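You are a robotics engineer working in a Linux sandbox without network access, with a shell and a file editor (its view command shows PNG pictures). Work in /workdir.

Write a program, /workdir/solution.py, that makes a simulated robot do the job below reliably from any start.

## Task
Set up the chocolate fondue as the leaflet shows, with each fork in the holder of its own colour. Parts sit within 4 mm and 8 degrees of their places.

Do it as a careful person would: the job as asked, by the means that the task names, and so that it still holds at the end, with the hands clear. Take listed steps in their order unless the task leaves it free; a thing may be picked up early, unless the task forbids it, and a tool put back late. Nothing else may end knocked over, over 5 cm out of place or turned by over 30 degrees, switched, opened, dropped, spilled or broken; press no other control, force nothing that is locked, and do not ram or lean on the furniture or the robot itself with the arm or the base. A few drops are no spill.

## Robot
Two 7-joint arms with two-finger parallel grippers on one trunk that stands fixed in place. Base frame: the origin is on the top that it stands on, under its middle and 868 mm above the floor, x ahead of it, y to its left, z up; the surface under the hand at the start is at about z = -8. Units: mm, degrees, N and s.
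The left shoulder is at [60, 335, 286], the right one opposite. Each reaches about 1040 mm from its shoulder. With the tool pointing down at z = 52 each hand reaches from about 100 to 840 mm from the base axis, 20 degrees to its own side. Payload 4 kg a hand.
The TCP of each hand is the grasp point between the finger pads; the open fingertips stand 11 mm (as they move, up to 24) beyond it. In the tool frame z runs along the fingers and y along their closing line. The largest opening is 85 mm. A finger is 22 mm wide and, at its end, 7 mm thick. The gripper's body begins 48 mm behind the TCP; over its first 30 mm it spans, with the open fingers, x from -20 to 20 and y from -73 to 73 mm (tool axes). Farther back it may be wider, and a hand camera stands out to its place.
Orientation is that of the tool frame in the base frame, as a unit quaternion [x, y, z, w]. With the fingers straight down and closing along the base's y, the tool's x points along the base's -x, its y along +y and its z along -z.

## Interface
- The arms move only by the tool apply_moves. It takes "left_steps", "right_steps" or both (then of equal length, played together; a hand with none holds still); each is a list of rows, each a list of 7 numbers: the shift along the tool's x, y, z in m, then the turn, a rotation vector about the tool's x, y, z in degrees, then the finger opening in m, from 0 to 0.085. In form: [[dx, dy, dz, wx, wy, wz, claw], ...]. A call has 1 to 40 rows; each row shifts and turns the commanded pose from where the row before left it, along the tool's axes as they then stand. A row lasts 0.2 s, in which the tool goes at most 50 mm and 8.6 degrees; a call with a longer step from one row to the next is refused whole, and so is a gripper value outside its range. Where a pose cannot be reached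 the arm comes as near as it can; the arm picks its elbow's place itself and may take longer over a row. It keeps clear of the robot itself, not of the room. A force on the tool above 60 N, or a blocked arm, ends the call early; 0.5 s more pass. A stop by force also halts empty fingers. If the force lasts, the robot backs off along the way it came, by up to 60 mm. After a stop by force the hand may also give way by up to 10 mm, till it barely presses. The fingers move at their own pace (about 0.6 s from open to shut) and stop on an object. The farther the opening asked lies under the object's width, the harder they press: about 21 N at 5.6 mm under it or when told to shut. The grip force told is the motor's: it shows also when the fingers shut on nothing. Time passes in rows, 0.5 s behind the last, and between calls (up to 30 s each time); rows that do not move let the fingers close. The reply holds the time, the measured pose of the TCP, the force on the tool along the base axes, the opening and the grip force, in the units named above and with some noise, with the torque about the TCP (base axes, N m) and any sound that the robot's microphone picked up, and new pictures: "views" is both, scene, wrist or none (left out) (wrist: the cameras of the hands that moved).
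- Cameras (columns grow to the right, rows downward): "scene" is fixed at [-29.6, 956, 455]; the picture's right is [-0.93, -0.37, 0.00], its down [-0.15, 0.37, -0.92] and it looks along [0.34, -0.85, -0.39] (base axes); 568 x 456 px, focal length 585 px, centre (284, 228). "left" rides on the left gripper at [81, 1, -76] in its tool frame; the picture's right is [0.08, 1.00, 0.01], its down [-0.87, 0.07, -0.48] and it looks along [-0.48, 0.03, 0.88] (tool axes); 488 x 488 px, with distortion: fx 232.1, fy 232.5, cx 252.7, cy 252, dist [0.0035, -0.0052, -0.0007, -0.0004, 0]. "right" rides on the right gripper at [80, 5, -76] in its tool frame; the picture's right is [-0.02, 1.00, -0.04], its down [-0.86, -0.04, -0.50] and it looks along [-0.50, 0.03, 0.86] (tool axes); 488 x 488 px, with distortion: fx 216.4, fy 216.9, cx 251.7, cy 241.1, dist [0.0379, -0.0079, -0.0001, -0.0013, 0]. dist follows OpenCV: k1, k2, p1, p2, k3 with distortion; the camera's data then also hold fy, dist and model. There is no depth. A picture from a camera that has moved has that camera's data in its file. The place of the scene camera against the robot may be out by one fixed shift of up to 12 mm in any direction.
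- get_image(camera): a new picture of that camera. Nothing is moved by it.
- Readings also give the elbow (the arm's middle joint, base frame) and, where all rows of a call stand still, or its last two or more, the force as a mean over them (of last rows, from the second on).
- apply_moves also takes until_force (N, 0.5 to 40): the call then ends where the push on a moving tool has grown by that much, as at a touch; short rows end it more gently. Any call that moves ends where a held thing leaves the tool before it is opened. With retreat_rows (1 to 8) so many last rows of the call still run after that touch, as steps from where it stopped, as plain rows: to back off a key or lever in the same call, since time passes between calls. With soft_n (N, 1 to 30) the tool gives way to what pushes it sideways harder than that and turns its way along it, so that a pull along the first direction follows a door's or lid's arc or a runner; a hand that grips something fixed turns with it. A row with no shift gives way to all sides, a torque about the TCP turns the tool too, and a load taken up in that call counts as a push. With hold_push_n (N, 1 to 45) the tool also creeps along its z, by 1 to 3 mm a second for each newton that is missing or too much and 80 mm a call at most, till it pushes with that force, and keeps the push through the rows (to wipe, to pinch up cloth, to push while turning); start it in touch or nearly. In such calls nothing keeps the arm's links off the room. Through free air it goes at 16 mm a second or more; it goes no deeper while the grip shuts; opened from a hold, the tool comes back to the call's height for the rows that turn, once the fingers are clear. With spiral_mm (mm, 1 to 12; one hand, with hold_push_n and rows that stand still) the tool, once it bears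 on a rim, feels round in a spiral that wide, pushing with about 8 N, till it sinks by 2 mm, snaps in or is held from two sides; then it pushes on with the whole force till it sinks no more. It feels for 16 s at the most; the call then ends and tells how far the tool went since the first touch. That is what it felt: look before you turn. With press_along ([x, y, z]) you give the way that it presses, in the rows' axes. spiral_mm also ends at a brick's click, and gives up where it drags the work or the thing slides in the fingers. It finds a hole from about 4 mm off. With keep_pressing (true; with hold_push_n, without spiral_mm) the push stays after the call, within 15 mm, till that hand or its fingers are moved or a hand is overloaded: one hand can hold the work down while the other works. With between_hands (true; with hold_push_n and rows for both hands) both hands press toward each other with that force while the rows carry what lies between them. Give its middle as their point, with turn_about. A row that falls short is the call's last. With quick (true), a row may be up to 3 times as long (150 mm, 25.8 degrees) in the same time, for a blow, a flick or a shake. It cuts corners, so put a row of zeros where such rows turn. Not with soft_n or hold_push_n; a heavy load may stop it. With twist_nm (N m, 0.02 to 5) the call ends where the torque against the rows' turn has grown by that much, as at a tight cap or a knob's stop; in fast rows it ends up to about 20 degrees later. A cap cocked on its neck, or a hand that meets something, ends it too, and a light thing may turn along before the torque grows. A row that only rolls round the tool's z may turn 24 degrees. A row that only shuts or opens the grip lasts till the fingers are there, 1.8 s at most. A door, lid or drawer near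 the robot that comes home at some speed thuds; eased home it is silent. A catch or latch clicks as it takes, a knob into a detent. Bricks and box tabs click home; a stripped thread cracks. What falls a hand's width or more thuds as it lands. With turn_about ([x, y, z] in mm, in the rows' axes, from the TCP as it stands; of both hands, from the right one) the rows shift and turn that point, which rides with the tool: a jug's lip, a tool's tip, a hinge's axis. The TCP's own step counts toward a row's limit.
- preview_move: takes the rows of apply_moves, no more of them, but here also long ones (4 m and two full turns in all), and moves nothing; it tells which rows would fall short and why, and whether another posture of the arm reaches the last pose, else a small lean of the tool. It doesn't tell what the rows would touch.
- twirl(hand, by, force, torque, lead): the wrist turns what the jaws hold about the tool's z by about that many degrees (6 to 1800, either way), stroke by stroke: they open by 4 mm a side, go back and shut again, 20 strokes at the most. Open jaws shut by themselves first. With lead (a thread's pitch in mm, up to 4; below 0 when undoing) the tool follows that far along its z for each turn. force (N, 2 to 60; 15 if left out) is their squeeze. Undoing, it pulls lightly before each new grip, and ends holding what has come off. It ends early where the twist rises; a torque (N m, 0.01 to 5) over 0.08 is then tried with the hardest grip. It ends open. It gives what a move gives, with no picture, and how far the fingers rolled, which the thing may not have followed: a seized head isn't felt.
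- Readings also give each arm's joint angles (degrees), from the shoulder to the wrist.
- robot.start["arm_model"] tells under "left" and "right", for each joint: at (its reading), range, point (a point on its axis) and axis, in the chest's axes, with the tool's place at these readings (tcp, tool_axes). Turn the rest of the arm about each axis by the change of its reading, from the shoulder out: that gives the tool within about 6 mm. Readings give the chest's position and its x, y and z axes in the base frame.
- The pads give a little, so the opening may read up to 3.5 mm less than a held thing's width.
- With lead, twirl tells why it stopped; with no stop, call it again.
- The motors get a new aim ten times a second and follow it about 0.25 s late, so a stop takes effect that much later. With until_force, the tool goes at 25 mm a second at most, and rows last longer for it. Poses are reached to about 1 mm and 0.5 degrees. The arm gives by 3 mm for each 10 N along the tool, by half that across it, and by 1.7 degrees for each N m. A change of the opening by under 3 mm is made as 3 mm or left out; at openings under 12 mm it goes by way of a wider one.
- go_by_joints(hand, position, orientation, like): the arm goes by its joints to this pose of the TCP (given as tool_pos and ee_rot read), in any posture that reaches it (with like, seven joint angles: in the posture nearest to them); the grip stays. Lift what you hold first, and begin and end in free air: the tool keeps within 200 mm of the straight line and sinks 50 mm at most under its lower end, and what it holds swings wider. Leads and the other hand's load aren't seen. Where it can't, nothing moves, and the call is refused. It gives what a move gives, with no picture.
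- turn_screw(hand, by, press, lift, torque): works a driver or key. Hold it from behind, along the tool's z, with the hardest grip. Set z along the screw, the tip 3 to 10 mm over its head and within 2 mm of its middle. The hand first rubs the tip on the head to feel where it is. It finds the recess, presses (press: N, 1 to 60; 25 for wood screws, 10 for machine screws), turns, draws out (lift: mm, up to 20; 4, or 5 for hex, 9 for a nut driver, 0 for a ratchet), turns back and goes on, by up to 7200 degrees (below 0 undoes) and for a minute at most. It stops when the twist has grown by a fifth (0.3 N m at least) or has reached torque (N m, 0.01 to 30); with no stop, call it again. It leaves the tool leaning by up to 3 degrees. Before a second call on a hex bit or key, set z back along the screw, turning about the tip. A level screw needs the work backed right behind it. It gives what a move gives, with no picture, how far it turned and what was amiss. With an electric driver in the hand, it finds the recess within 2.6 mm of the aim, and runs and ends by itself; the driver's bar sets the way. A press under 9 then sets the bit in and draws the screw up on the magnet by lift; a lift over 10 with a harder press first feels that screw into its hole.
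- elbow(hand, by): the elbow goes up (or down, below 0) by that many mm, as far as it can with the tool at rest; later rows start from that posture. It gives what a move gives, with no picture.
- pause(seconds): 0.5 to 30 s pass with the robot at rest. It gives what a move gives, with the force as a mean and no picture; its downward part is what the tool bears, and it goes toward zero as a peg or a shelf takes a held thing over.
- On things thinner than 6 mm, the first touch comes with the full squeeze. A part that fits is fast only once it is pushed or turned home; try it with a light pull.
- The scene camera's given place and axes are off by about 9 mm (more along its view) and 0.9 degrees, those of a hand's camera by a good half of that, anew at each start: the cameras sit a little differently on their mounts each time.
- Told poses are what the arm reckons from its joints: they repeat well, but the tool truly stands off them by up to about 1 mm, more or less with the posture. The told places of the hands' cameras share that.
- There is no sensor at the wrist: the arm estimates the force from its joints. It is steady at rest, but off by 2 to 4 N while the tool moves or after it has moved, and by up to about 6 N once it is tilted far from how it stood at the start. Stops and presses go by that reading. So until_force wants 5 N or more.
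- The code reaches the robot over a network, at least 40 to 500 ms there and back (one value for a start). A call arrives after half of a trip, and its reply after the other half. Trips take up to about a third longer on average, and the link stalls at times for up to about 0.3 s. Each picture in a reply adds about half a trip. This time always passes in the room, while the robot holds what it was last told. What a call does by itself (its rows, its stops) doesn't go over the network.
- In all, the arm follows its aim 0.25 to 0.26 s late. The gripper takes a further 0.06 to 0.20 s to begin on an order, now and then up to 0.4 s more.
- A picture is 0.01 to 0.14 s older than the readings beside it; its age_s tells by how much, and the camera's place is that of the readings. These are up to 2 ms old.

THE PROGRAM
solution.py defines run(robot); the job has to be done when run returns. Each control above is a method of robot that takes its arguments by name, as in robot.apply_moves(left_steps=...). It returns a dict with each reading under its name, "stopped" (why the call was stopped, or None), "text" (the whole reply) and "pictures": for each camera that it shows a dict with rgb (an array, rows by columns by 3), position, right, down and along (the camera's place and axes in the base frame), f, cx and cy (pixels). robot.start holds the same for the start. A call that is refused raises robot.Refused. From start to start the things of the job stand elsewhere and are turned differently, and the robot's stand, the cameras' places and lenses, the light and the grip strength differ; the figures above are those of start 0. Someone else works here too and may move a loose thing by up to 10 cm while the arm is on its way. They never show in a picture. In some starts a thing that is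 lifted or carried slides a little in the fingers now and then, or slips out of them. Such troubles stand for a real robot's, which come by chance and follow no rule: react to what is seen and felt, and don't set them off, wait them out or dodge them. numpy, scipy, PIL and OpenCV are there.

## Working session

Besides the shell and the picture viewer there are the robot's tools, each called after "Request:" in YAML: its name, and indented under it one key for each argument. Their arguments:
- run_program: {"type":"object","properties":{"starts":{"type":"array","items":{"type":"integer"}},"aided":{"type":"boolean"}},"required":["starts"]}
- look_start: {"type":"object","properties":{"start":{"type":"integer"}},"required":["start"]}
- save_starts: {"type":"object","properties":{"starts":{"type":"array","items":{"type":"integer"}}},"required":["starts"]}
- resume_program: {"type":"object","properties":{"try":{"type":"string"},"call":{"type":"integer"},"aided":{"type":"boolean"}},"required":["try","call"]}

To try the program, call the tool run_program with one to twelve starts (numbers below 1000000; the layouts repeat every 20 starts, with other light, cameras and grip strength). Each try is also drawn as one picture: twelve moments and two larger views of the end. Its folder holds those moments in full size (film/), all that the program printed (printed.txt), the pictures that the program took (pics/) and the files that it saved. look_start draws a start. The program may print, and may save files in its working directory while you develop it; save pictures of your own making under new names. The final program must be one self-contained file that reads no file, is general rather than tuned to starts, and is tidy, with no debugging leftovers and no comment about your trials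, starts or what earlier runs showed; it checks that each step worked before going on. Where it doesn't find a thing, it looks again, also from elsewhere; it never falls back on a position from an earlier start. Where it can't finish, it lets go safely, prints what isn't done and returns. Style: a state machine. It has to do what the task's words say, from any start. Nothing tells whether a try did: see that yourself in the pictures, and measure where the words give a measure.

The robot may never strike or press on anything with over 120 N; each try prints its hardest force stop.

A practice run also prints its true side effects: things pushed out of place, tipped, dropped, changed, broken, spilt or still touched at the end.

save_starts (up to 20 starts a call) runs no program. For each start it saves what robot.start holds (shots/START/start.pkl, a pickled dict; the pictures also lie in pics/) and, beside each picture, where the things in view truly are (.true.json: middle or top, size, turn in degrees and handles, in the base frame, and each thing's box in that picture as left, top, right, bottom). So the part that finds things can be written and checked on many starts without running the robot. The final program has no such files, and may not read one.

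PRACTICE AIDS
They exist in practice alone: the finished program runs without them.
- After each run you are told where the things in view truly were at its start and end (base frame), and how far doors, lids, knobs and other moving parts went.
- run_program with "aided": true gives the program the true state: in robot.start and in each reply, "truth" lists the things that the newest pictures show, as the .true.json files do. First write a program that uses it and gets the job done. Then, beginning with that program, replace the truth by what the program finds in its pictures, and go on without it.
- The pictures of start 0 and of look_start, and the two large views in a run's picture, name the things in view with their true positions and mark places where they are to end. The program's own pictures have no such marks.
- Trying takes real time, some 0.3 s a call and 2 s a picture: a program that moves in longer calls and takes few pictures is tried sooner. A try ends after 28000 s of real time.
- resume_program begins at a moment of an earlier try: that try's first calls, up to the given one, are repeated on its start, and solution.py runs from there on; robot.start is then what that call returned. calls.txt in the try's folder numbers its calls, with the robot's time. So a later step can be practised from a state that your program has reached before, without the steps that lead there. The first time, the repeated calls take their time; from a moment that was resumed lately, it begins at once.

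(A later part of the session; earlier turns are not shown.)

Request:
run_program:
  starts: [0,1,2,3,4,5,6,7,8,9]
  aided: true

```text
start 0: the program ran to its end; ended at 80 s after 33 calls; force stops 0; side effects: none; picture: runs/005_start0/film.png
truly, at the start (base frame, mm): burner cup middle [225.0, 268.0, 16.0], turned 160.0 degrees; fuel paste tub middle [269.0, 489.0, 20.0], turned 49.0 degrees; flame ring middle [203.0, 465.0, 13.0], turned -59.0 degrees; iron leg middle [261.0, 240.0, 53.0], turned -100.0 degrees; iron leg middle [313.0, 238.0, 53.0], turned -110.0 degrees; iron leg middle [378.0, 233.0, 53.0], turned -121.0 degrees; pot ring middle [318.0, 389.0, 19.0], turned 20.0 degrees; chocolate pot middle [452.0, -234.0, 37.0], turned 86.0 degrees; green dipping fork middle [241.0, -126.0, 80.0], turned 170.0 degrees; red dipping fork middle [244.0, -185.0, 80.0], turned -87.0 degrees; nutcracker lever middle [639.0, 396.0, 211.0], turned to -0.0 degrees (shut 0.0, open 62.0); citrus press lever middle [630.0, 646.0, 332.0], turned to -0.0 degrees (shut 0.0, open 65.0); granite base middle [283.0, 75.0, 32.0], turned -87.0 degrees; leaflet middle [586.0, 79.0, 124.0], turned -89.0 degrees; fondue board middle [303.0, 76.0, 17.0], turned -87.0 degrees; orange half middle [338.0, 599.0, 22.0], turned 93.0 degrees
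truly, at the end (base frame, mm): burner cup middle [225.0, 268.0, 16.0], turned 160.0 degrees; fuel paste tub middle [269.0, 489.0, 20.0], turned 49.0 degrees; flame ring middle [203.0, 465.0, 13.0], turned -59.0 degrees; iron leg middle [261.0, 240.0, 53.0], turned -100.0 degrees; iron leg middle [313.0, 238.0, 53.0], turned -110.0 degrees; iron leg middle [378.0, 233.0, 53.0], turned -121.0 degrees; pot ring middle [318.0, 389.0, 19.0], turned 20.0 degrees; chocolate pot middle [452.0, -234.0, 37.0], turned 86.0 degrees; green dipping fork middle [241.0, -126.0, 80.0], turned 170.0 degrees; red dipping fork middle [244.0, -185.0, 80.0], turned -87.0 degrees; blue dipping fork middle [248.0, -244.0, 80.0], turned -87.0 degrees; yellow dipping fork middle [251.0, -303.0, 80.0], turned -87.0 degrees; nutcracker lever middle [639.0, 396.0, 211.0], turned to -0.0 degrees (shut 0.0, open 62.0); orange half middle [338.0, 599.0, 22.0], turned 93.0 degrees; juice glass middle [223.0, 582.0, 33.0], turned 93.0 degrees; nutcracker middle [606.0, 394.0, 31.0], turned -87.0 degrees
truly, parts that move: nutcracker lever turns from 0 (shut) to 62 (open) degrees: -0 at the start, -0 to -0 on the way, -0 at the end; citrus press lever turns from 0 (shut) to 65 (open) degrees: -0 at the start, -0 to -0 on the way, -0 at the end; oat flaker crank turns from 0 (shut) to 360 (open) degrees: 0 at the start, 0 to 0 on the way, 0 at the end
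r  [ 380 -330  330] [-70   0] err [-0.2 -0.6  0.3] 0.1 None [ 22   1  23 101   0  78 111]
l  [360 300 300] [-110    0] err [-0.1 -0.1  0.5] 0.5 None [ 18   0  12 108   0  72 -76]
[26.4, 51.4, -64.3, 98.4, 46.1, 89.4, -10.6] [355.0, 194.1, 552.8]
l  [320. 155. 220.] [-100    0] err [ 0.7 -0.1  0.2] 0.3 None [  -1   10  -39  116    8   57 -123]
[-0.6, 10.2, -39.5, 115.5, 8.0, 56.9, -122.6] [131.0, 338.0, 701.0] [320.6, 154.8, 219.9]
l  [380 430 330] [-70   0] err [0.3 0.7 0.5] 0.1 None [-28   4 -11  98   1  78 -93]
r  [350 -50 260] [0 0] err [0.6 0.8 1.1] 0.4 None [ 46  16   4  97  -1  68 137]
[73.4, 51.8, 50.5, 78.2, -46.5, 92.9, -13.1] [163.0, -12.0, 542.1]
r  [320.  -5. 260.] [-90   0] err [0.1 0.7 0.7] 0.2 None [ 83  20  44  96 -15  70  54]
[74.4, 18.5, 31.3, 95.5, -10.1, 68.9, 49.3] [103.1, -200.0, 683.9] [320.3, -4.7, 260.0]
[35.7, -15.9, 53.9, 128.3, 3.8, 64.2, 105.3]

start 1: the program ran to its end; ended at 75 s after 33 calls; force stops 0; side effects: none; picture: runs/005_start1/film.png
truly, at the start (base frame, mm): burner cup middle [207.0, 242.0, 15.0], turned 83.0 degrees; fuel paste tub middle [203.0, 497.0, 13.0], turned 36.0 degrees; flame ring middle [191.0, 373.0, 11.0], turned 109.0 degrees; iron leg middle [261.0, 229.0, 51.0], turned -85.0 degrees; iron leg middle [314.0, 234.0, 51.0], turned -143.0 degrees; iron leg middle [366.0, 220.0, 51.0], turned -175.0 degrees; pot ring middle [312.0, 370.0, 18.0], turned 128.0 degrees; chocolate pot middle [345.0, -201.0, 35.0], turned -21.0 degrees; green dipping fork middle [237.0, -138.0, 77.0], turned -85.0 degrees; red dipping fork middle [242.0, -196.0, 77.0], turned 99.0 degrees; blue dipping fork middle [248.0, -254.0, 77.0], turned -85.0 degrees; yellow dipping fork middle [253.0,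 -312.0, 77.0], turned -85.0 degrees; leaflet middle [569.0, 93.0, 123.0], turned -83.0 degrees; granite base middle [272.0, 60.0, 30.0], turned -85.0 degrees; fondue board middle [291.0, 62.0, 16.0], turned -85.0 degrees; citrus press lever middle [595.0, 642.0, 317.0], turned to -0.0 degrees (shut 0.0, open 65.0)
truly, at the end (base frame, mm): burner cup middle [207.0, 242.0, 15.0], turned 83.0 degrees; fuel paste tub middle [203.0, 497.0, 13.0], turned 36.0 degrees; flame ring middle [191.0, 373.0, 11.0], turned 109.0 degrees; iron leg middle [261.0, 229.0, 51.0], turned -85.0 degrees; iron leg middle [314.0, 234.0, 51.0], turned -143.0 degrees; iron leg middle [366.0, 220.0, 51.0], turned -175.0 degrees; pot ring middle [312.0, 370.0, 18.0], turned 128.0 degrees; chocolate pot middle [345.0, -201.0, 35.0], turned -21.0 degrees; green dipping fork middle [237.0, -138.0, 77.0], turned -85.0 degrees; red dipping fork middle [242.0, -196.0, 77.0], turned 99.0 degrees; blue dipping fork middle [248.0, -254.0, 77.0], turned -85.0 degrees; yellow dipping fork middle [253.0, -312.0, 77.0], turned -85.0 degrees; nutcracker lever middle [612.0, 393.0, 195.0], turned to -0.0 degrees (shut 0.0, open 62.0); orange half middle [308.0, 584.0, 20.0], turned 95.0 degrees; nutcracker middle [582.0, 390.0, 27.0], turned -85.0 degrees; juice glass middle [177.0, 574.0, 31.0], turned 89.0 degrees
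truly, parts that move: citrus press lever turns from 0 (shut) to 65 (open) degrees: -0 at the start, -0 to -0 on the way, -0 at the end; nutcracker lever turns from 0 (shut) to 62 (open) degrees: -0 at the start, -0 to -0 on the way, -0 at the end; oat flaker crank turns from 0 (shut) to 360 (open) degrees: 0 at the start, 0 to 0 on the way, 0 at the end
r  [ 380 -330  330] [-70   0] err [0.  0.  0.6] 0.2 None [ 21   1  22 101   0  78 111]
l  [360 300 300] [-110    0] err [-0.2  0.1  0.2] 0.2 None [ -5   1 -10 107   0  72 -75]
[28.0, 53.4, -66.7, 97.3, 47.2, 91.1, -13.6] [359.0, 180.9, 542.1]
l  [320. 140. 220.] [-100    0] err [ 0.3 -0.2  0.2] 0.3 None [   1   12  -41  114    9   57 -126]
[0.9, 11.5, -40.8, 114.3, 8.9, 57.0, -125.8] [140.0, 335.9, 699.0] [320.3, 139.8, 220.1]
l  [380 430 330] [-70   0] err [-0.9 -0.4  0.5] 0.3 None [-29   4 -12  98   1  78 -93]
r  [350 -50 260] [0 0] err [ 0.6  0.4 -0.5] 0.4 None [ 46  16   3  97   0  67 137]
[75.6, 51.3, 53.5, 82.3, -47.1, 92.8, -10.6] [149.9, -11.0, 545.0]
r  [320. -20. 260.] [-90   0] err [-0.9  0.2 -0.3] 0.4 None [ 86  19  49  99 -15  69  57]
[75.9, 16.8, 34.0, 98.2, -10.0, 67.8, 51.0] [97.0, -210.0, 687.9] [319.6, -19.8, 259.8]
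[35.6, -15.2, 57.6, 127.3, 4.0, 64.5, 109.0]

start 2: the program ran to its end; ended at 81 s after 33 calls; force stops 0; side effects: none; picture: runs/005_start2/film.png
truly, at the start (base frame, mm): burner cup middle [217.0, 314.0, 15.0], turned -118.0 degrees; fuel paste tub middle [254.0, 547.0, 19.0], turned 75.0 degrees; flame ring middle [225.0, 437.0, 12.0], turned -139.0 degrees; iron leg middle [268.0, 307.0, 51.0], turned 104.0 degrees; iron leg middle [339.0, 324.0, 51.0], turned -35.0 degrees; iron leg middle [375.0, 297.0, 51.0], turned 120.0 degrees; pot ring middle [347.0, 422.0, 18.0], turned -86.0 degrees; chocolate pot middle [397.0, -228.0, 36.0], turned 64.0 degrees; green dipping fork middle [256.0, -76.0, 78.0], turned -86.0 degrees; red dipping fork middle [260.0, -135.0, 78.0], turned -86.0 degrees; blue dipping fork middle [264.0, -193.0, 78.0], turned -86.0 degrees; yellow dipping fork middle [269.0, -252.0, 78.0], turned -86.0 degrees; granite base middle [296.0, 124.0, 31.0], turned -86.0 degrees; leaflet middle [579.0, 85.0, 123.0], turned -88.0 degrees; fondue board middle [315.0, 125.0, 16.0], turned -86.0 degrees; nutcracker lever middle [649.0, 450.0, 216.0], turned to -0.0 degrees (shut 0.0, open 62.0)
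truly, at the end (base frame, mm): burner cup middle [217.0, 314.0, 15.0], turned -118.0 degrees; fuel paste tub middle [254.0, 547.0, 19.0], turned 75.0 degrees; flame ring middle [225.0, 437.0, 12.0], turned -139.0 degrees; iron leg middle [268.0, 307.0, 51.0], turned 104.0 degrees; iron leg middle [339.0, 324.0, 51.0], turned -35.0 degrees; iron leg middle [375.0, 297.0, 51.0], turned 120.0 degrees; pot ring middle [347.0, 422.0, 18.0], turned -86.0 degrees; chocolate pot middle [397.0, -228.0, 36.0], turned 64.0 degrees; green dipping fork middle [256.0, -76.0, 78.0], turned -86.0 degrees; red dipping fork middle [260.0, -135.0, 78.0], turned -86.0 degrees; blue dipping fork middle [264.0, -193.0, 78.0], turned -86.0 degrees; yellow dipping fork middle [269.0, -252.0, 78.0], turned -86.0 degrees; nutcracker lever middle [649.0, 450.0, 216.0], turned to -0.0 degrees (shut 0.0, open 62.0); citrus press lever middle [631.0, 699.0, 315.0], turned to -0.0 degrees (shut 0.0, open 65.0); orange half middle [343.0, 649.0, 21.0], turned 94.0 degrees; juice glass middle [229.0, 630.0, 31.0], turned 94.0 degrees
truly, parts that move: nutcracker lever turns from 0 (shut) to 62 (open) degrees: -0 at the start, -0 to -0 on the way, -0 at the end; citrus press lever turns from 0 (shut) to 65 (open) degrees: -0 at the start, -0 to -0 on the way, -0 at the end; nut mill crank turns from 0 (shut) to 360 (open) degrees: 0 at the start, 0 to 0 on the way, 0 at the end; oat flaker crank turns from 0 (shut) to 360 (open) degrees: 0 at the start, 0 to 0 on the way, 0 at the end
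r  [ 380 -330  330] [-70   0] err [-0.5 -0.2  0. ] 0.3 None [ 20   1  22 101  -1  78 111]
l  [360 300 300] [-110    0] err [0.1 0.3 0. ] 0.2 None [ 10   0   4 108   0  72 -76]
[18.4, 49.1, -66.6, 105.7, 47.3, 86.7, -9.0] [361.0, 240.1, 566.0]
l  [320. 204. 220.] [-100    0] err [ 0.4 -0.6  0.1] 0.2 None [ -14    7  -44  119    6   56 -112]
[-14.4, 6.8, -43.8, 119.0, 5.9, 56.1, -112.3] [101.8, 347.9, 704.0] [320.4, 203.4, 220.0]
l  [380 430 330] [-70   0] err [-0.4 -1.   0.1] 0.3 None [-35   4 -19  98   2  78 -94]
r  [350 -50 260] [0 0] err [-0.2  0.5 -0.9] 0.4 None [ 45  16   1  97   0  67 136]
[68.4, 54.7, 41.1, 65.0, -44.2, 94.8, -23.1] [194.2, -10.9, 524.8]
r  [320.  44. 260.] [-90   0] err [-0.5 -0.2 -0.1] 0.3 None [ 78  24  34  89 -14  72  48]
[69.2, 22.5, 20.7, 88.2, -8.5, 70.7, 42.7] [122.9, -180.0, 674.2] [319.5, 43.9, 259.8]
[31.9, -15.6, 39.8, 130.6, 0.1, 62.6, 96.8]

start 3: the program ran to its end; ended at 98 s after 33 calls; force stops 0; side effects: none; picture: runs/005_start3/film.png
truly, at the start (base frame, mm): burner cup middle [209.0, 231.0, 17.0], turned -128.0 degrees; fuel paste tub middle [234.0, 310.0, 20.0], turned 6.0 degrees; flame ring middle [174.0, 390.0, 13.0], turned 96.0 degrees; iron leg middle [291.0, 194.0, 52.0], turned 72.0 degrees; iron leg middle [316.0, 217.0, 52.0], turned 25.0 degrees; iron leg middle [375.0, 201.0, 52.0], turned -176.0 degrees; pot ring middle [345.0, 306.0, 19.0], turned -97.0 degrees; chocolate pot middle [332.0, -297.0, 36.0], turned -121.0 degrees; green dipping fork middle [227.0, -159.0, 78.0], turned -88.0 degrees; red dipping fork middle [229.0, -216.0, 78.0], turned -88.0 degrees; blue dipping fork middle [232.0, -273.0, 78.0], turned -88.0 degrees; yellow dipping fork middle [234.0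, -329.0, 78.0], turned -88.0 degrees; nutcracker lever middle [632.0, 345.0, 207.0], turned to -0.0 degrees (shut 0.0, open 62.0); leaflet middle [580.0, -3.0, 126.0], turned -83.0 degrees; granite base middle [272.0, 31.0, 32.0], turned -88.0 degrees; fondue board middle [291.0, 32.0, 18.0], turned -88.0 degrees
truly, at the end (base frame, mm): burner cup middle [209.0, 231.0, 17.0], turned -128.0 degrees; fuel paste tub middle [234.0, 310.0, 20.0], turned 6.0 degrees; flame ring middle [174.0, 390.0, 13.0], turned 96.0 degrees; iron leg middle [291.0, 194.0, 52.0], turned 72.0 degrees; iron leg middle [316.0, 217.0, 52.0], turned 25.0 degrees; iron leg middle [375.0, 201.0, 52.0], turned -176.0 degrees; pot ring middle [345.0, 306.0, 19.0], turned -97.0 degrees; chocolate pot middle [332.0, -297.0, 36.0], turned -121.0 degrees; green dipping fork middle [227.0, -159.0, 78.0], turned -88.0 degrees; red dipping fork middle [229.0, -216.0, 78.0], turned -88.0 degrees; blue dipping fork middle [232.0, -273.0, 78.0], turned -88.0 degrees; yellow dipping fork middle [234.0, -329.0, 78.0], turned -88.0 degrees; nutcracker lever middle [632.0, 345.0, 207.0], turned to -0.0 degrees (shut 0.0, open 62.0); citrus press lever middle [631.0, 595.0, 338.0], turned to -0.0 degrees (shut 0.0, open 65.0); orange half middle [337.0, 554.0, 24.0], turned 92.0 degrees; juice glass middle [202.0, 513.0, 36.0], turned 63.0 degrees
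truly, parts that move: nutcracker lever turns from 0 (shut) to 62 (open) degrees: -0 at the start, -0 to -0 on the way, -0 at the end; citrus press lever turns from 0 (shut) to 65 (open) degrees: -0 at the start, -0 to -0 on the way, -0 at the end; oat flaker crank turns from 0 (shut) to 360 (open) degrees: 0 at the start, 0 to 0 on the way, 0 at the end
r  [ 380 -330  330] [-70   0] err [-0.4 -0.5  0.2] 0.4 None [ 19   1  20 101  -1  78 111]
l  [360 300 300] [-110    0] err [ 0.5  0.5 -0.4] 0.2 None [ 82  29 111 109 -27  83 -34]
[74.2, 36.9, 13.0, 92.8, 5.4, 72.4, 29.9] [134.0, 87.0, 620.8]
l  [320. 111. 220.] [-100    0] err [ 0.3 -0.1 -0.1] 0.4 None [  86   14   57  114  -14   59 -102]
[73.4, 11.4, 40.0, 113.7, -8.8, 57.6, -108.8] [91.9, 247.9, 697.1] [320.1, 111.1, 219.6]
l  [380 430 330] [-70   0] err [0.6 0.1 0.3] 0.1 None [ 42   5  66 100  -5  78 -85]
r  [350 -50 260] [0 0] err [ 0.5  0.8 -0.4] 0.3 None [ 44  16   0  97   0  67 136]
[74.8, 48.6, 53.1, 87.4, -44.6, 90.0, -7.3] [150.9, -24.0, 560.2]
r  [320. -49. 260.] [-90   0] err [-0.3 -0.5 -0.6] 0.5 None [ 85  16  49 102 -13  67  57]
[72.7, 13.5, 32.1, 101.9, -7.9, 66.3, 51.8] [96.0, -234.8, 694.1] [320.0, -49.4, 259.5]
[31.6, -11.2, 63.0, 125.2, 1.5, 65.1, 120.1]

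start 4: the program ran to its end; ended at 79 s after 33 calls; force stops 0; side effects: none; picture: runs/005_start4/film.png
truly, at the start (base frame, mm): burner cup middle [198.0, 294.0, 15.0], turned -102.0 degrees; fuel paste tub middle [231.0, 194.0, 19.0], turned 67.0 degrees; flame ring middle [287.0, 350.0, 12.0], turned -168.0 degrees; iron leg middle [305.0, 116.0, 52.0], turned 5.0 degrees; iron leg middle [340.0, 152.0, 52.0], turned -21.0 degrees; iron leg middle [420.0, 116.0, 52.0], turned 158.0 degrees; pot ring middle [342.0, 238.0, 18.0], turned 151.0 degrees; chocolate pot middle [447.0, -394.0, 36.0], turned 111.0 degrees; green dipping fork middle [259.0, -255.0, 79.0], turned -85.0 degrees; red dipping fork middle [264.0, -314.0, 79.0], turned -85.0 degrees; blue dipping fork middle [268.0, -373.0, 79.0], turned -85.0 degrees; yellow dipping fork middle [273.0, -433.0, 79.0], turned -85.0 degrees; nutcracker lever middle [639.0, 276.0, 185.0], turned to -0.0 degrees (shut 0.0, open 62.0); leaflet middle [571.0, -17.0, 123.0], turned -84.0 degrees; citrus press lever middle [631.0, 526.0, 330.0], turned to -0.0 degrees (shut 0.0, open 65.0); granite base middle [297.0, -52.0, 31.0], turned -85.0 degrees
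truly, at the end (base frame, mm): burner cup middle [198.0, 294.0, 15.0], turned -102.0 degrees; fuel paste tub middle [231.0, 194.0, 19.0], turned 67.0 degrees; flame ring middle [287.0, 350.0, 12.0], turned -168.0 degrees; iron leg middle [305.0, 116.0, 52.0], turned 5.0 degrees; iron leg middle [340.0, 152.0, 52.0], turned -21.0 degrees; iron leg middle [420.0, 116.0, 52.0], turned 158.0 degrees; pot ring middle [342.0, 238.0, 18.0], turned 151.0 degrees; chocolate pot middle [447.0, -394.0, 36.0], turned 111.0 degrees; green dipping fork middle [259.0, -255.0, 79.0], turned -85.0 degrees; red dipping fork middle [264.0, -314.0, 79.0], turned -85.0 degrees; blue dipping fork middle [268.0, -373.0, 79.0], turned -85.0 degrees; yellow dipping fork middle [273.0, -433.0, 79.0], turned -85.0 degrees; citrus press lever middle [631.0, 526.0, 330.0], turned to -0.0 degrees (shut 0.0, open 65.0); orange half middle [340.0, 471.0, 22.0], turned 95.0 degrees; nutcracker lever middle [639.0, 276.0, 185.0], turned to -0.0 degrees (shut 0.0, open 62.0); orange half middle [334.0, 552.0, 22.0], turned 95.0 degrees
truly, parts that move: nutcracker lever turns from 0 (shut) to 62 (open) degrees: -0 at the start, -0 to -0 on the way, -0 at the end; citrus press lever turns from 0 (shut) to 65 (open) degrees: -0 at the start, -0 to -0 on the way, -0 at the end; linen drawer slides from 0 (shut) to 361 (open) mm: 0 at the start, 0 to 0 on the way, 0 at the end; fondue fork drawer slides from 0 (shut) to 361 (open) mm: 0 at the start, 0 to 0 on the way, 0 at the end
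r  [ 380 -330  330] [-70   0] err [-0.4 -0.9  0.1] 0.1 None [-14   2 -15 100   1  78 110]
l  [360 300 300] [-110    0] err [ 0.2 -0.2 -1.3] 0.0 None [-26   2 -32 107   1  72 -76]
[40.2, 62.7, -64.8, 71.0, 52.4, 102.6, -6.4] [348.9, 97.1, 484.0]
l  [320.  28. 220.] [-100    0] err [ 0.  -0.6  0.7] 0.3 None [  21   22  -39  101   16   62 -145]
[26.7, 20.4, -30.2, 101.7, 11.9, 61.0, -141.0] [190.8, 271.1, 680.9] [320.3, 27.7, 220.2]
l  [380 430 330] [-70   0] err [ 0.1  1.  -0.1] 0.3 None [-10   4   8  98  -1  78 -91]
r  [350 -50 260] [0 0] err [0.6 0.4 0.4] 0.2 None [ 16  20 -38  96  13  69 123]
[51.8, 37.3, 23.9, 94.6, -25.0, 76.3, -12.3] [223.9, -131.8, 619.1]
r  [ 320. -132.  260.] [-90   0] err [-0.3  1.1  0.6] 0.4 None [ 50   6  14 110  -1  65  54]
[50.3, 5.7, 14.2, 109.8, -1.4, 64.8, 54.1] [92.0, -300.0, 704.1] [319.7, -130.7, 260.3]
[-2.1, 5.8, 54.6, 116.8, -10.7, 68.7, 151.7]

start 5: the program ran to its end; ended at 99 s after 33 calls; force stops 0; side effects: none; picture: runs/005_start5/film.png
truly, at the start (base frame, mm): burner cup middle [251.0, 148.0, 14.0], turned 70.0 degrees; fuel paste tub middle [318.0, 362.0, 18.0], turned 116.0 degrees; flame ring middle [247.0, 299.0, 11.0], turned 31.0 degrees; iron leg middle [321.0, 154.0, 49.0], turned -142.0 degrees; iron leg middle [369.0, 132.0, 49.0], turned 76.0 degrees; iron leg middle [394.0, 118.0, 49.0], turned 79.0 degrees; pot ring middle [394.0, 247.0, 17.0], turned -96.0 degrees; chocolate pot middle [302.0, -430.0, 34.0], turned -47.0 degrees; green dipping fork middle [226.0, -208.0, 75.0], turned -96.0 degrees; red dipping fork middle [220.0, -264.0, 75.0], turned -96.0 degrees; blue dipping fork middle [215.0, -320.0, 75.0], turned -96.0 degrees; yellow dipping fork middle [209.0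, -377.0, 75.0], turned -96.0 degrees; granite base middle [296.0, -26.0, 29.0], turned -96.0 degrees; fondue board middle [315.0, -28.0, 15.0], turned -96.0 degrees; leaflet middle [600.0, -60.0, 123.0], turned -108.0 degrees; nutcracker lever middle [693.0, 235.0, 192.0], turned to -0.0 degrees (shut 0.0, open 62.0)
truly, at the end (base frame, mm): burner cup middle [251.0, 148.0, 14.0], turned 70.0 degrees; fuel paste tub middle [318.0, 362.0, 18.0], turned 116.0 degrees; flame ring middle [247.0, 299.0, 11.0], turned 31.0 degrees; iron leg middle [321.0, 154.0, 49.0], turned -142.0 degrees; iron leg middle [369.0, 132.0, 49.0], turned 76.0 degrees; iron leg middle [394.0, 118.0, 49.0], turned 79.0 degrees; pot ring middle [394.0, 247.0, 17.0], turned -96.0 degrees; chocolate pot middle [302.0, -430.0, 34.0], turned -47.0 degrees; green dipping fork middle [226.0, -208.0, 75.0], turned -96.0 degrees; red dipping fork middle [220.0, -264.0, 75.0], turned -96.0 degrees; blue dipping fork middle [215.0, -320.0, 75.0], turned -96.0 degrees; yellow dipping fork middle [209.0, -377.0, 75.0], turned -96.0 degrees; juice glass middle [316.0, 484.0, 33.0], turned 84.0 degrees; orange half middle [431.0, 478.0, 22.0], turned 84.0 degrees; orange half middle [440.0, 562.0, 22.0], turned 84.0 degrees; juice glass middle [326.0, 584.0, 33.0], turned 84.0 degrees
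truly, parts that move: nutcracker lever turns from 0 (shut) to 62 (open) degrees: -0 at the start, -0 to -0 on the way, -0 at the end; citrus press lever turns from 0 (shut) to 65 (open) degrees: -0 at the start, -0 to -0 on the way, -0 at the end; oat flaker crank turns from 0 (shut) to 360 (open) degrees: 0 at the start, 0 to 0 on the way, 0 at the end
r  [ 380 -330  330] [-70   0] err [ 0.  -0.4 -0.3] 0.3 None [ 10   2  11 101  -1  78 111]
l  [360 300 300] [-110    0] err [-0.3  0.2 -1. ] 0.2 None [-39   2 -45 107   2  72 -77]
[37.3, 59.9, -64.0, 77.3, 50.4, 99.3, -7.3] [353.0, 118.1, 502.0]
l  [320.  54. 220.] [-100    0] err [0.6 0.3 0.5] 0.3 None [  17   19  -38  105   14   60 -141]
[27.5, 17.1, -24.5, 105.2, 8.4, 59.5, -135.1] [170.0, 279.0, 689.1] [320.3, 53.8, 220.2]
l  [380 430 330] [-70   0] err [-0.2 -0.5  1.1] 0.5 None [ -7   3  11  99   0  78 -92]
r  [350 -50 260] [0 0] err [ 0.2 -0.1 -0.8] 0.3 None [ 36  16 -11  97   4  68 133]
[67.2, 44.5, 47.8, 92.1, -38.1, 85.3, -3.6] [182.9, -58.0, 582.9]
r  [ 320. -106.  260.] [-90   0] err [ 0.2  0.5 -0.4] 0.2 None [ 75   9  40 108  -6  65  57]
[75.0, 8.8, 39.9, 108.1, -6.2, 65.3, 57.2] [84.0, -266.0, 701.0] [320.2, -105.5, 259.4]
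[52.4, -20.1, 84.6, 120.0, 12.4, 67.8, 115.7]

start 6: the program ran to its end; ended at 85 s after 33 calls; force stops 0; side effects: none; picture: runs/005_start6/film.png
truly, at the start (base frame, mm): burner cup middle [223.0, 223.0, 20.0], turned 101.0 degrees; fuel paste tub middle [280.0, 261.0, 24.0], turned -137.0 degrees; flame ring middle [359.0, 398.0, 17.0], turned -161.0 degrees; iron leg middle [319.0, 164.0, 55.0], turned -111.0 degrees; iron leg middle [357.0, 191.0, 55.0], turned -91.0 degrees; iron leg middle [391.0, 174.0, 55.0], turned -130.0 degrees; pot ring middle [379.0, 286.0, 23.0], turned -95.0 degrees; chocolate pot middle [319.0, -399.0, 40.0], turned -37.0 degrees; green dipping fork middle [216.0, -174.0, 81.0], turned -95.0 degrees; red dipping fork middle [211.0, -230.0, 81.0], turned -95.0 degrees; blue dipping fork middle [206.0, -287.0, 81.0], turned -95.0 degrees; yellow dipping fork middle [201.0, -343.0, 81.0], turned -95.0 degrees; citrus press lever middle [706.0, 525.0, 322.0], turned to -0.0 degrees (shut 0.0, open 65.0); nutcracker lever middle [682.0, 276.0, 216.0], turned to -0.0 degrees (shut 0.0, open 62.0); leaflet middle [564.0, -47.0, 129.0], turned -94.0 degrees; orange half middle [413.0, 519.0, 27.0], turned 85.0 degrees
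truly, at the end (base frame, mm): burner cup middle [223.0, 223.0, 20.0], turned 101.0 degrees; fuel paste tub middle [280.0, 261.0, 24.0], turned -137.0 degrees; flame ring middle [359.0, 398.0, 17.0], turned -161.0 degrees; iron leg middle [319.0, 164.0, 55.0], turned -111.0 degrees; iron leg middle [357.0, 191.0, 55.0], turned -91.0 degrees; iron leg middle [391.0, 174.0, 55.0], turned -130.0 degrees; pot ring middle [379.0, 286.0, 23.0], turned -95.0 degrees; chocolate pot middle [319.0, -399.0, 40.0], turned -37.0 degrees; green dipping fork middle [216.0, -174.0, 81.0], turned -95.0 degrees; red dipping fork middle [211.0, -230.0, 81.0], turned -95.0 degrees; blue dipping fork middle [206.0, -287.0, 81.0], turned -95.0 degrees; yellow dipping fork middle [201.0, -343.0, 81.0], turned -95.0 degrees; orange half middle [413.0, 519.0, 27.0], turned 85.0 degrees; juice glass middle [298.0, 520.0, 37.0], turned 85.0 degrees; orange half middle [420.0, 599.0, 27.0], turned 85.0 degrees; nutcracker lever middle [682.0, 276.0, 216.0], turned to -0.0 degrees (shut 0.0, open 62.0)
truly, parts that move: citrus press lever turns from 0 (shut) to 65 (open) degrees: -0 at the start, -0 to -0 on the way, -0 at the end; nutcracker lever turns from 0 (shut) to 62 (open) degrees: -0 at the start, -0 to -0 on the way, -0 at the end; oat flaker crank turns from 0 (shut) to 360 (open) degrees: 0 at the start, 0 to 0 on the way, 0 at the end; linen drawer slides from 0 (shut) to 361 (open) mm: 0 at the start, 0 to 0 on the way, 0 at the end; fondue fork drawer slides from 0 (shut) to 361 (open) mm: 0 at the start, 0 to 0 on the way, 0 at the end
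r  [ 380 -330  330] [-70   0] err [-0.9 -0.1  0.1] 0.3 None [ 19   1  20 101  -1  78 111]
l  [360 300 300] [-110    0] err [0.  0.1 0.1] 0.2 None [ 48  -1  43 109   0  72 -76]
[44.8, 45.2, -37.3, 86.3, 32.5, 83.6, 4.7] [275.1, 125.9, 584.8]
l  [320.  90. 220.] [-100    0] err [ 0.5  0.7 -0.8] 0.7 None [  38   12   -5  110    1   57 -124]
[37.7, 12.2, -5.3, 110.4, 1.0, 57.3, -123.9] [132.9, 279.8, 697.0] [320.3, 90.7, 218.9]
l  [380 430 330] [-70   0] err [-0.3 -0.3 -0.3] 0.0 None [  5   3  24  99  -1  78 -90]
r  [350 -50 260] [0 0] err [ 0.7  0.3 -0.9] 0.2 None [ 43  16  -1  97   0  67 136]
[73.2, 48.3, 54.2, 89.1, -43.8, 89.5, -4.0] [159.1, -28.0, 561.9]
r  [320. -70. 260.] [-90   0] err [ 0.1  0.5 -0.1] 0.5 None [ 84  14  49 104 -11  67  58]
[64.8, 11.3, 24.0, 103.8, -4.9, 66.0, 50.6] [101.0, -255.7, 697.9] [319.9, -69.2, 259.7]
[25.2, -6.4, 64.8, 123.5, -2.2, 65.7, 130.1]

start 7: the program ran to its end; ended at 76 s after 33 calls; force stops 0; side effects: none; picture: runs/005_start7/film.png
truly, at the start (base frame, mm): burner cup middle [237.0, 287.0, 18.0], turned 79.0 degrees; fuel paste tub middle [235.0, 357.0, 22.0], turned -71.0 degrees; flame ring middle [232.0, 463.0, 14.0], turned -88.0 degrees; iron leg middle [304.0, 262.0, 53.0], turned 15.0 degrees; iron leg middle [332.0, 257.0, 53.0], turned -1.0 degrees; iron leg middle [423.0, 238.0, 53.0], turned 8.0 degrees; pot ring middle [372.0, 383.0, 21.0], turned -90.0 degrees; chocolate pot middle [377.0, -202.0, 38.0], turned 106.0 degrees; green dipping fork middle [243.0, -100.0, 80.0], turned 48.0 degrees; red dipping fork middle [244.0, -158.0, 80.0], turned -90.0 degrees; blue dipping fork middle [243.0, -217.0, 80.0], turned -90.0 degrees; yellow dipping fork middle [243.0, -275.0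, 80.0], turned -90.0 degrees; nutcracker lever middle [676.0, 390.0, 220.0], turned to -0.0 degrees (shut 0.0, open 62.0); citrus press lever middle [680.0, 640.0, 328.0], turned to -0.0 degrees (shut 0.0, open 65.0); leaflet middle [572.0, 24.0, 126.0], turned -90.0 degrees; granite base middle [298.0, 93.0, 33.0], turned -90.0 degrees
truly, at the end (base frame, mm): burner cup middle [237.0, 287.0, 18.0], turned 79.0 degrees; fuel paste tub middle [235.0, 357.0, 22.0], turned -71.0 degrees; flame ring middle [232.0, 463.0, 14.0], turned -88.0 degrees; iron leg middle [304.0, 262.0, 53.0], turned 15.0 degrees; iron leg middle [332.0, 257.0, 53.0], turned -1.0 degrees; iron leg middle [423.0, 238.0, 53.0], turned 8.0 degrees; pot ring middle [372.0, 383.0, 21.0], turned -90.0 degrees; chocolate pot middle [377.0, -202.0, 38.0], turned 106.0 degrees; green dipping fork middle [243.0, -100.0, 80.0], turned 48.0 degrees; red dipping fork middle [244.0, -158.0, 80.0], turned -90.0 degrees; blue dipping fork middle [243.0, -217.0, 80.0], turned -90.0 degrees; yellow dipping fork middle [243.0, -275.0, 80.0], turned -90.0 degrees; orange half middle [386.0, 608.0, 25.0], turned 90.0 degrees; juice glass middle [251.0, 592.0, 39.0], turned 116.0 degrees; orange half middle [387.0, 692.0, 25.0], turned 90.0 degrees; breakfast board middle [387.0, 680.0, 0.0], turned 90.0 degrees
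truly, parts that move: nutcracker lever turns from 0 (shut) to 62 (open) degrees: -0 at the start, -0 to -0 on the way, -0 at the end; citrus press lever turns from 0 (shut) to 65 (open) degrees: -0 at the start, -0 to -0 on the way, -0 at the end; oat flaker crank turns from 0 (shut) to 360 (open) degrees: 0 at the start, 0 to 0 on the way, 0 at the end
r  [ 380 -330  330] [-70   0] err [-0.1 -0.2  0.2] 0.2 None [ 20   1  21 101   0  78 111]
l  [360 300 300] [-110    0] err [-0.5 -0.4 -0.1] 0.3 None [ 17   0  12 108   0  72 -76]
[23.3, 49.2, -62.7, 100.3, 45.7, 87.2, -7.1] [353.0, 213.1, 564.9]
l  [320. 173. 220.] [-100    0] err [ 0.9 -0.1  0.6] 0.2 None [  -3    8  -38  117    6   57 -118]
[-2.9, 8.4, -37.8, 116.9, 6.3, 56.5, -118.0] [117.0, 340.0, 703.0] [320.8, 173.1, 220.5]
l  [380 430 330] [-70   0] err [-0.8 -0.7  0.2] 0.1 None [-29   4 -12  98   1  78 -94]
r  [350 -50 260] [0 0] err [-0.4  0.5  0. ] 0.2 None [ 45  16   1  97   0  67 136]
[69.5, 53.1, 45.3, 71.6, -44.9, 94.0, -17.5] [185.9, -14.9, 534.9]
r  [320.  13. 260.] [-90   0] err [ 0.3 -1.  -0.7] 0.4 None [ 80  21  39  94 -14  70  52]
[71.2, 19.5, 25.7, 93.4, -9.0, 68.9, 46.4] [112.0, -196.0, 681.0] [320.2, 12.3, 258.9]
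[33.6, -15.9, 48.4, 129.5, 2.2, 63.3, 102.5]

start 8: the program ran to its end; ended at 82 s after 33 calls; force stops 0; side effects: none; picture: runs/005_start8/film.png
truly, at the start (base frame, mm): burner cup middle [210.0, 111.0, 15.0], turned -80.0 degrees; fuel paste tub middle [180.0, 204.0, 19.0], turned -81.0 degrees; flame ring middle [167.0, 341.0, 12.0], turned -156.0 degrees; iron leg middle [297.0, 102.0, 50.0], turned -163.0 degrees; iron leg middle [331.0, 139.0, 50.0], turned 98.0 degrees; iron leg middle [397.0, 103.0, 50.0], turned 55.0 degrees; pot ring middle [331.0, 235.0, 18.0], turned -83.0 degrees; chocolate pot middle [385.0, -274.0, 35.0], turned 128.0 degrees; green dipping fork middle [267.0, -248.0, 76.0], turned -83.0 degrees; red dipping fork middle [273.0, -304.0, 76.0], turned -83.0 degrees; blue dipping fork middle [280.0, -361.0, 76.0], turned -83.0 degrees; yellow dipping fork middle [287.0, -417.0, 76.0], turned -83.0 degrees; nutcracker lever middle [631.0, 288.0, 217.0], turned to -0.0 degrees (shut 0.0, open 62.0); leaflet middle [587.0, -99.0, 124.0], turned -90.0 degrees; granite base middle [295.0, -55.0, 30.0], turned -83.0 degrees; fondue board middle [314.0, -52.0, 16.0], turned -83.0 degrees
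truly, at the end (base frame, mm): burner cup middle [210.0, 111.0, 15.0], turned -80.0 degrees; fuel paste tub middle [180.0, 204.0, 19.0], turned -81.0 degrees; flame ring middle [167.0, 341.0, 12.0], turned -156.0 degrees; iron leg middle [297.0, 102.0, 50.0], turned -163.0 degrees; iron leg middle [331.0, 139.0, 50.0], turned 98.0 degrees; iron leg middle [397.0, 103.0, 50.0], turned 55.0 degrees; pot ring middle [331.0, 235.0, 18.0], turned -83.0 degrees; chocolate pot middle [385.0, -274.0, 35.0], turned 128.0 degrees; green dipping fork middle [267.0, -248.0, 76.0], turned -83.0 degrees; red dipping fork middle [273.0, -304.0, 76.0], turned -83.0 degrees; blue dipping fork middle [280.0, -361.0, 76.0], turned -83.0 degrees; yellow dipping fork middle [287.0, -417.0, 76.0], turned -83.0 degrees; nutcracker lever middle [631.0, 288.0, 217.0], turned to -0.0 degrees (shut 0.0, open 62.0); orange half middle [316.0, 470.0, 22.0], turned 97.0 degrees; orange half middle [307.0, 551.0, 22.0], turned 97.0 degrees; juice glass middle [207.0, 421.0, 35.0], turned 94.0 degrees
truly, parts that move: nutcracker lever turns from 0 (shut) to 62 (open) degrees: -0 at the start, -0 to -0 on the way, -0 at the end; citrus press lever turns from 0 (shut) to 65 (open) degrees: -0 at the start, -0 to -0 on the way, -0 at the end
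r  [ 380 -330  330] [-70   0] err [-0.6 -0.2  0.4] 0.1 None [-22   2 -22 100   1  78 109]
l  [360 300 300] [-110    0] err [-0.3  0.1  1. ] 0.2 None [ -6   0 -11 107   0  72 -76]
[41.1, 62.8, -64.2, 69.9, 52.0, 103.0, -6.1] [346.0, 92.2, 482.9]
l  [320.  25. 220.] [-100    0] err [0.1 0.1 0.5] 0.5 None [  21   22  -39  102   16   62 -145]
[28.0, 20.2, -28.7, 101.7, 11.3, 60.6, -140.3] [188.9, 269.1, 682.0] [320.1, 25.1, 220.2]
l  [380 430 330] [-70   0] err [ 0.7  0.6 -1.1] 0.5 None [-11   4   7  98   0  78 -92]
r  [350 -50 260] [0 0] err [-0.1  0.5 -1.1] 0.3 None [ 12  21 -44  96  16  69 120]
[46.2, 35.9, 14.9, 95.3, -20.4, 73.7, -17.3] [236.0, -154.9, 626.0]
r  [ 320. -135.  260.] [-90   0] err [ 0.2 -0.2  0.5] 0.3 None [ 39   6   3 110   0  65  54]
[39.5, 5.8, 3.3, 109.5, -0.4, 65.0, 53.9] [97.0, -307.0, 704.1] [320.4, -135.0, 260.3]
[-9.7, 5.4, 46.3, 116.4, -9.7, 68.4, 150.3]

start 9: the program ran to its end; ended at 82 s after 33 calls; force stops 0; side effects: none; picture: runs/005_start9/film.png
truly, at the start (base frame, mm): burner cup middle [201.0, 194.0, 20.0], turned 137.0 degrees; fuel paste tub middle [243.0, 285.0, 24.0], turned 147.0 degrees; flame ring middle [216.0, 353.0, 17.0], turned 30.0 degrees; iron leg middle [287.0, 168.0, 57.0], turned 98.0 degrees; iron leg middle [344.0, 153.0, 57.0], turned -171.0 degrees; iron leg middle [377.0, 171.0, 57.0], turned 173.0 degrees; pot ring middle [346.0, 279.0, 23.0], turned -84.0 degrees; chocolate pot middle [428.0, -395.0, 41.0], turned 113.0 degrees; green dipping fork middle [271.0, -218.0, 85.0], turned 120.0 degrees; red dipping fork middle [272.0, -291.0, 85.0], turned -84.0 degrees; blue dipping fork middle [278.0, -351.0, 85.0], turned -84.0 degrees; yellow dipping fork middle [284.0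, -411.0, 85.0], turned -84.0 degrees; nutcracker lever middle [641.0, 308.0, 201.0], turned to -0.0 degrees (shut 0.0, open 62.0); citrus press lever middle [624.0, 557.0, 326.0], turned to -0.0 degrees (shut 0.0, open 65.0); orange half middle [336.0, 495.0, 26.0], turned 96.0 degrees; citrus press middle [584.0, 553.0, 92.0], turned -84.0 degrees
truly, at the end (base frame, mm): burner cup middle [201.0, 194.0, 20.0], turned 137.0 degrees; fuel paste tub middle [243.0, 285.0, 24.0], turned 147.0 degrees; flame ring middle [216.0, 353.0, 17.0], turned 30.0 degrees; iron leg middle [287.0, 168.0, 57.0], turned 98.0 degrees; iron leg middle [344.0, 153.0, 57.0], turned -171.0 degrees; iron leg middle [377.0, 171.0, 57.0], turned 173.0 degrees; pot ring middle [346.0, 279.0, 23.0], turned -84.0 degrees; chocolate pot middle [428.0, -395.0, 41.0], turned 113.0 degrees; green dipping fork middle [271.0, -218.0, 85.0], turned 120.0 degrees; red dipping fork middle [272.0, -291.0, 85.0], turned -84.0 degrees; blue dipping fork middle [278.0, -351.0, 85.0], turned -84.0 degrees; yellow dipping fork middle [284.0, -411.0, 85.0], turned -84.0 degrees; orange half middle [336.0, 495.0, 26.0], turned 96.0 degrees; orange half middle [328.0, 578.0, 26.0], turned 96.0 degrees; breakfast board middle [329.0, 566.0, 2.0], turned 96.0 degrees; juice glass middle [180.0, 488.0, 41.0], turned 112.0 degrees
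truly, parts that move: nutcracker lever turns from 0 (shut) to 62 (open) degrees: -0 at the start, -0 to -0 on the way, -0 at the end; citrus press lever turns from 0 (shut) to 65 (open) degrees: -0 at the start, -0 to -0 on the way, -0 at the end; nut mill crank turns from 0 (shut) to 360 (open) degrees: 0 at the start, 0 to 0 on the way, 0 at the end
r  [ 380 -330  330] [-70   0] err [-0.8 -0.2 -0.2] 0.2 None [  5   1   6 101   0  78 110]
l  [360 300 300] [-110    0] err [0.2 0.  0.2] 0.2 None [ 25   0  19 108   0  72 -75]
[41.6, 54.4, -50.1, 76.2, 42.1, 93.7, 0.0] [319.1, 110.0, 535.2]
l  [320.  53. 220.] [-100    0] err [ 0.7 -0.5  0.3] 0.4 None [  31   17  -20  105    6   59 -133]
[31.0, 16.6, -19.8, 105.2, 6.5, 59.2, -133.0] [163.8, 274.2, 689.8] [320.6, 52.6, 220.1]
l  [380 430 330] [-70   0] err [ 0.5 -0.4  0. ] 0.3 None [ -5   4  13  99  -1  78 -92]
r  [350 -50 260] [0 0] err [-0.1  0.5 -0.1] 0.3 None [ 30  17 -19  96   6  68 130]
[64.1, 43.8, 43.6, 90.9, -36.1, 84.4, -4.7] [195.0, -67.9, 587.0]
r  [ 320. -107.  260.] [-90   0] err [-0.9  0.1 -0.3] 0.5 None [ 73   8  37 108  -5  65  56]
[73.0, 8.1, 36.9, 108.5, -5.1, 64.9, 55.5] [85.1, -270.8, 702.3] [319.2, -106.9, 259.5]
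[52.9, -19.8, 85.6, 119.9, 12.2, 67.7, 116.2]
```

```bash
cd /workdir
(echo "print=lambda *a,**k:None"; cat lib0.py body.py) > solution.py
```

```text
(no output)
```

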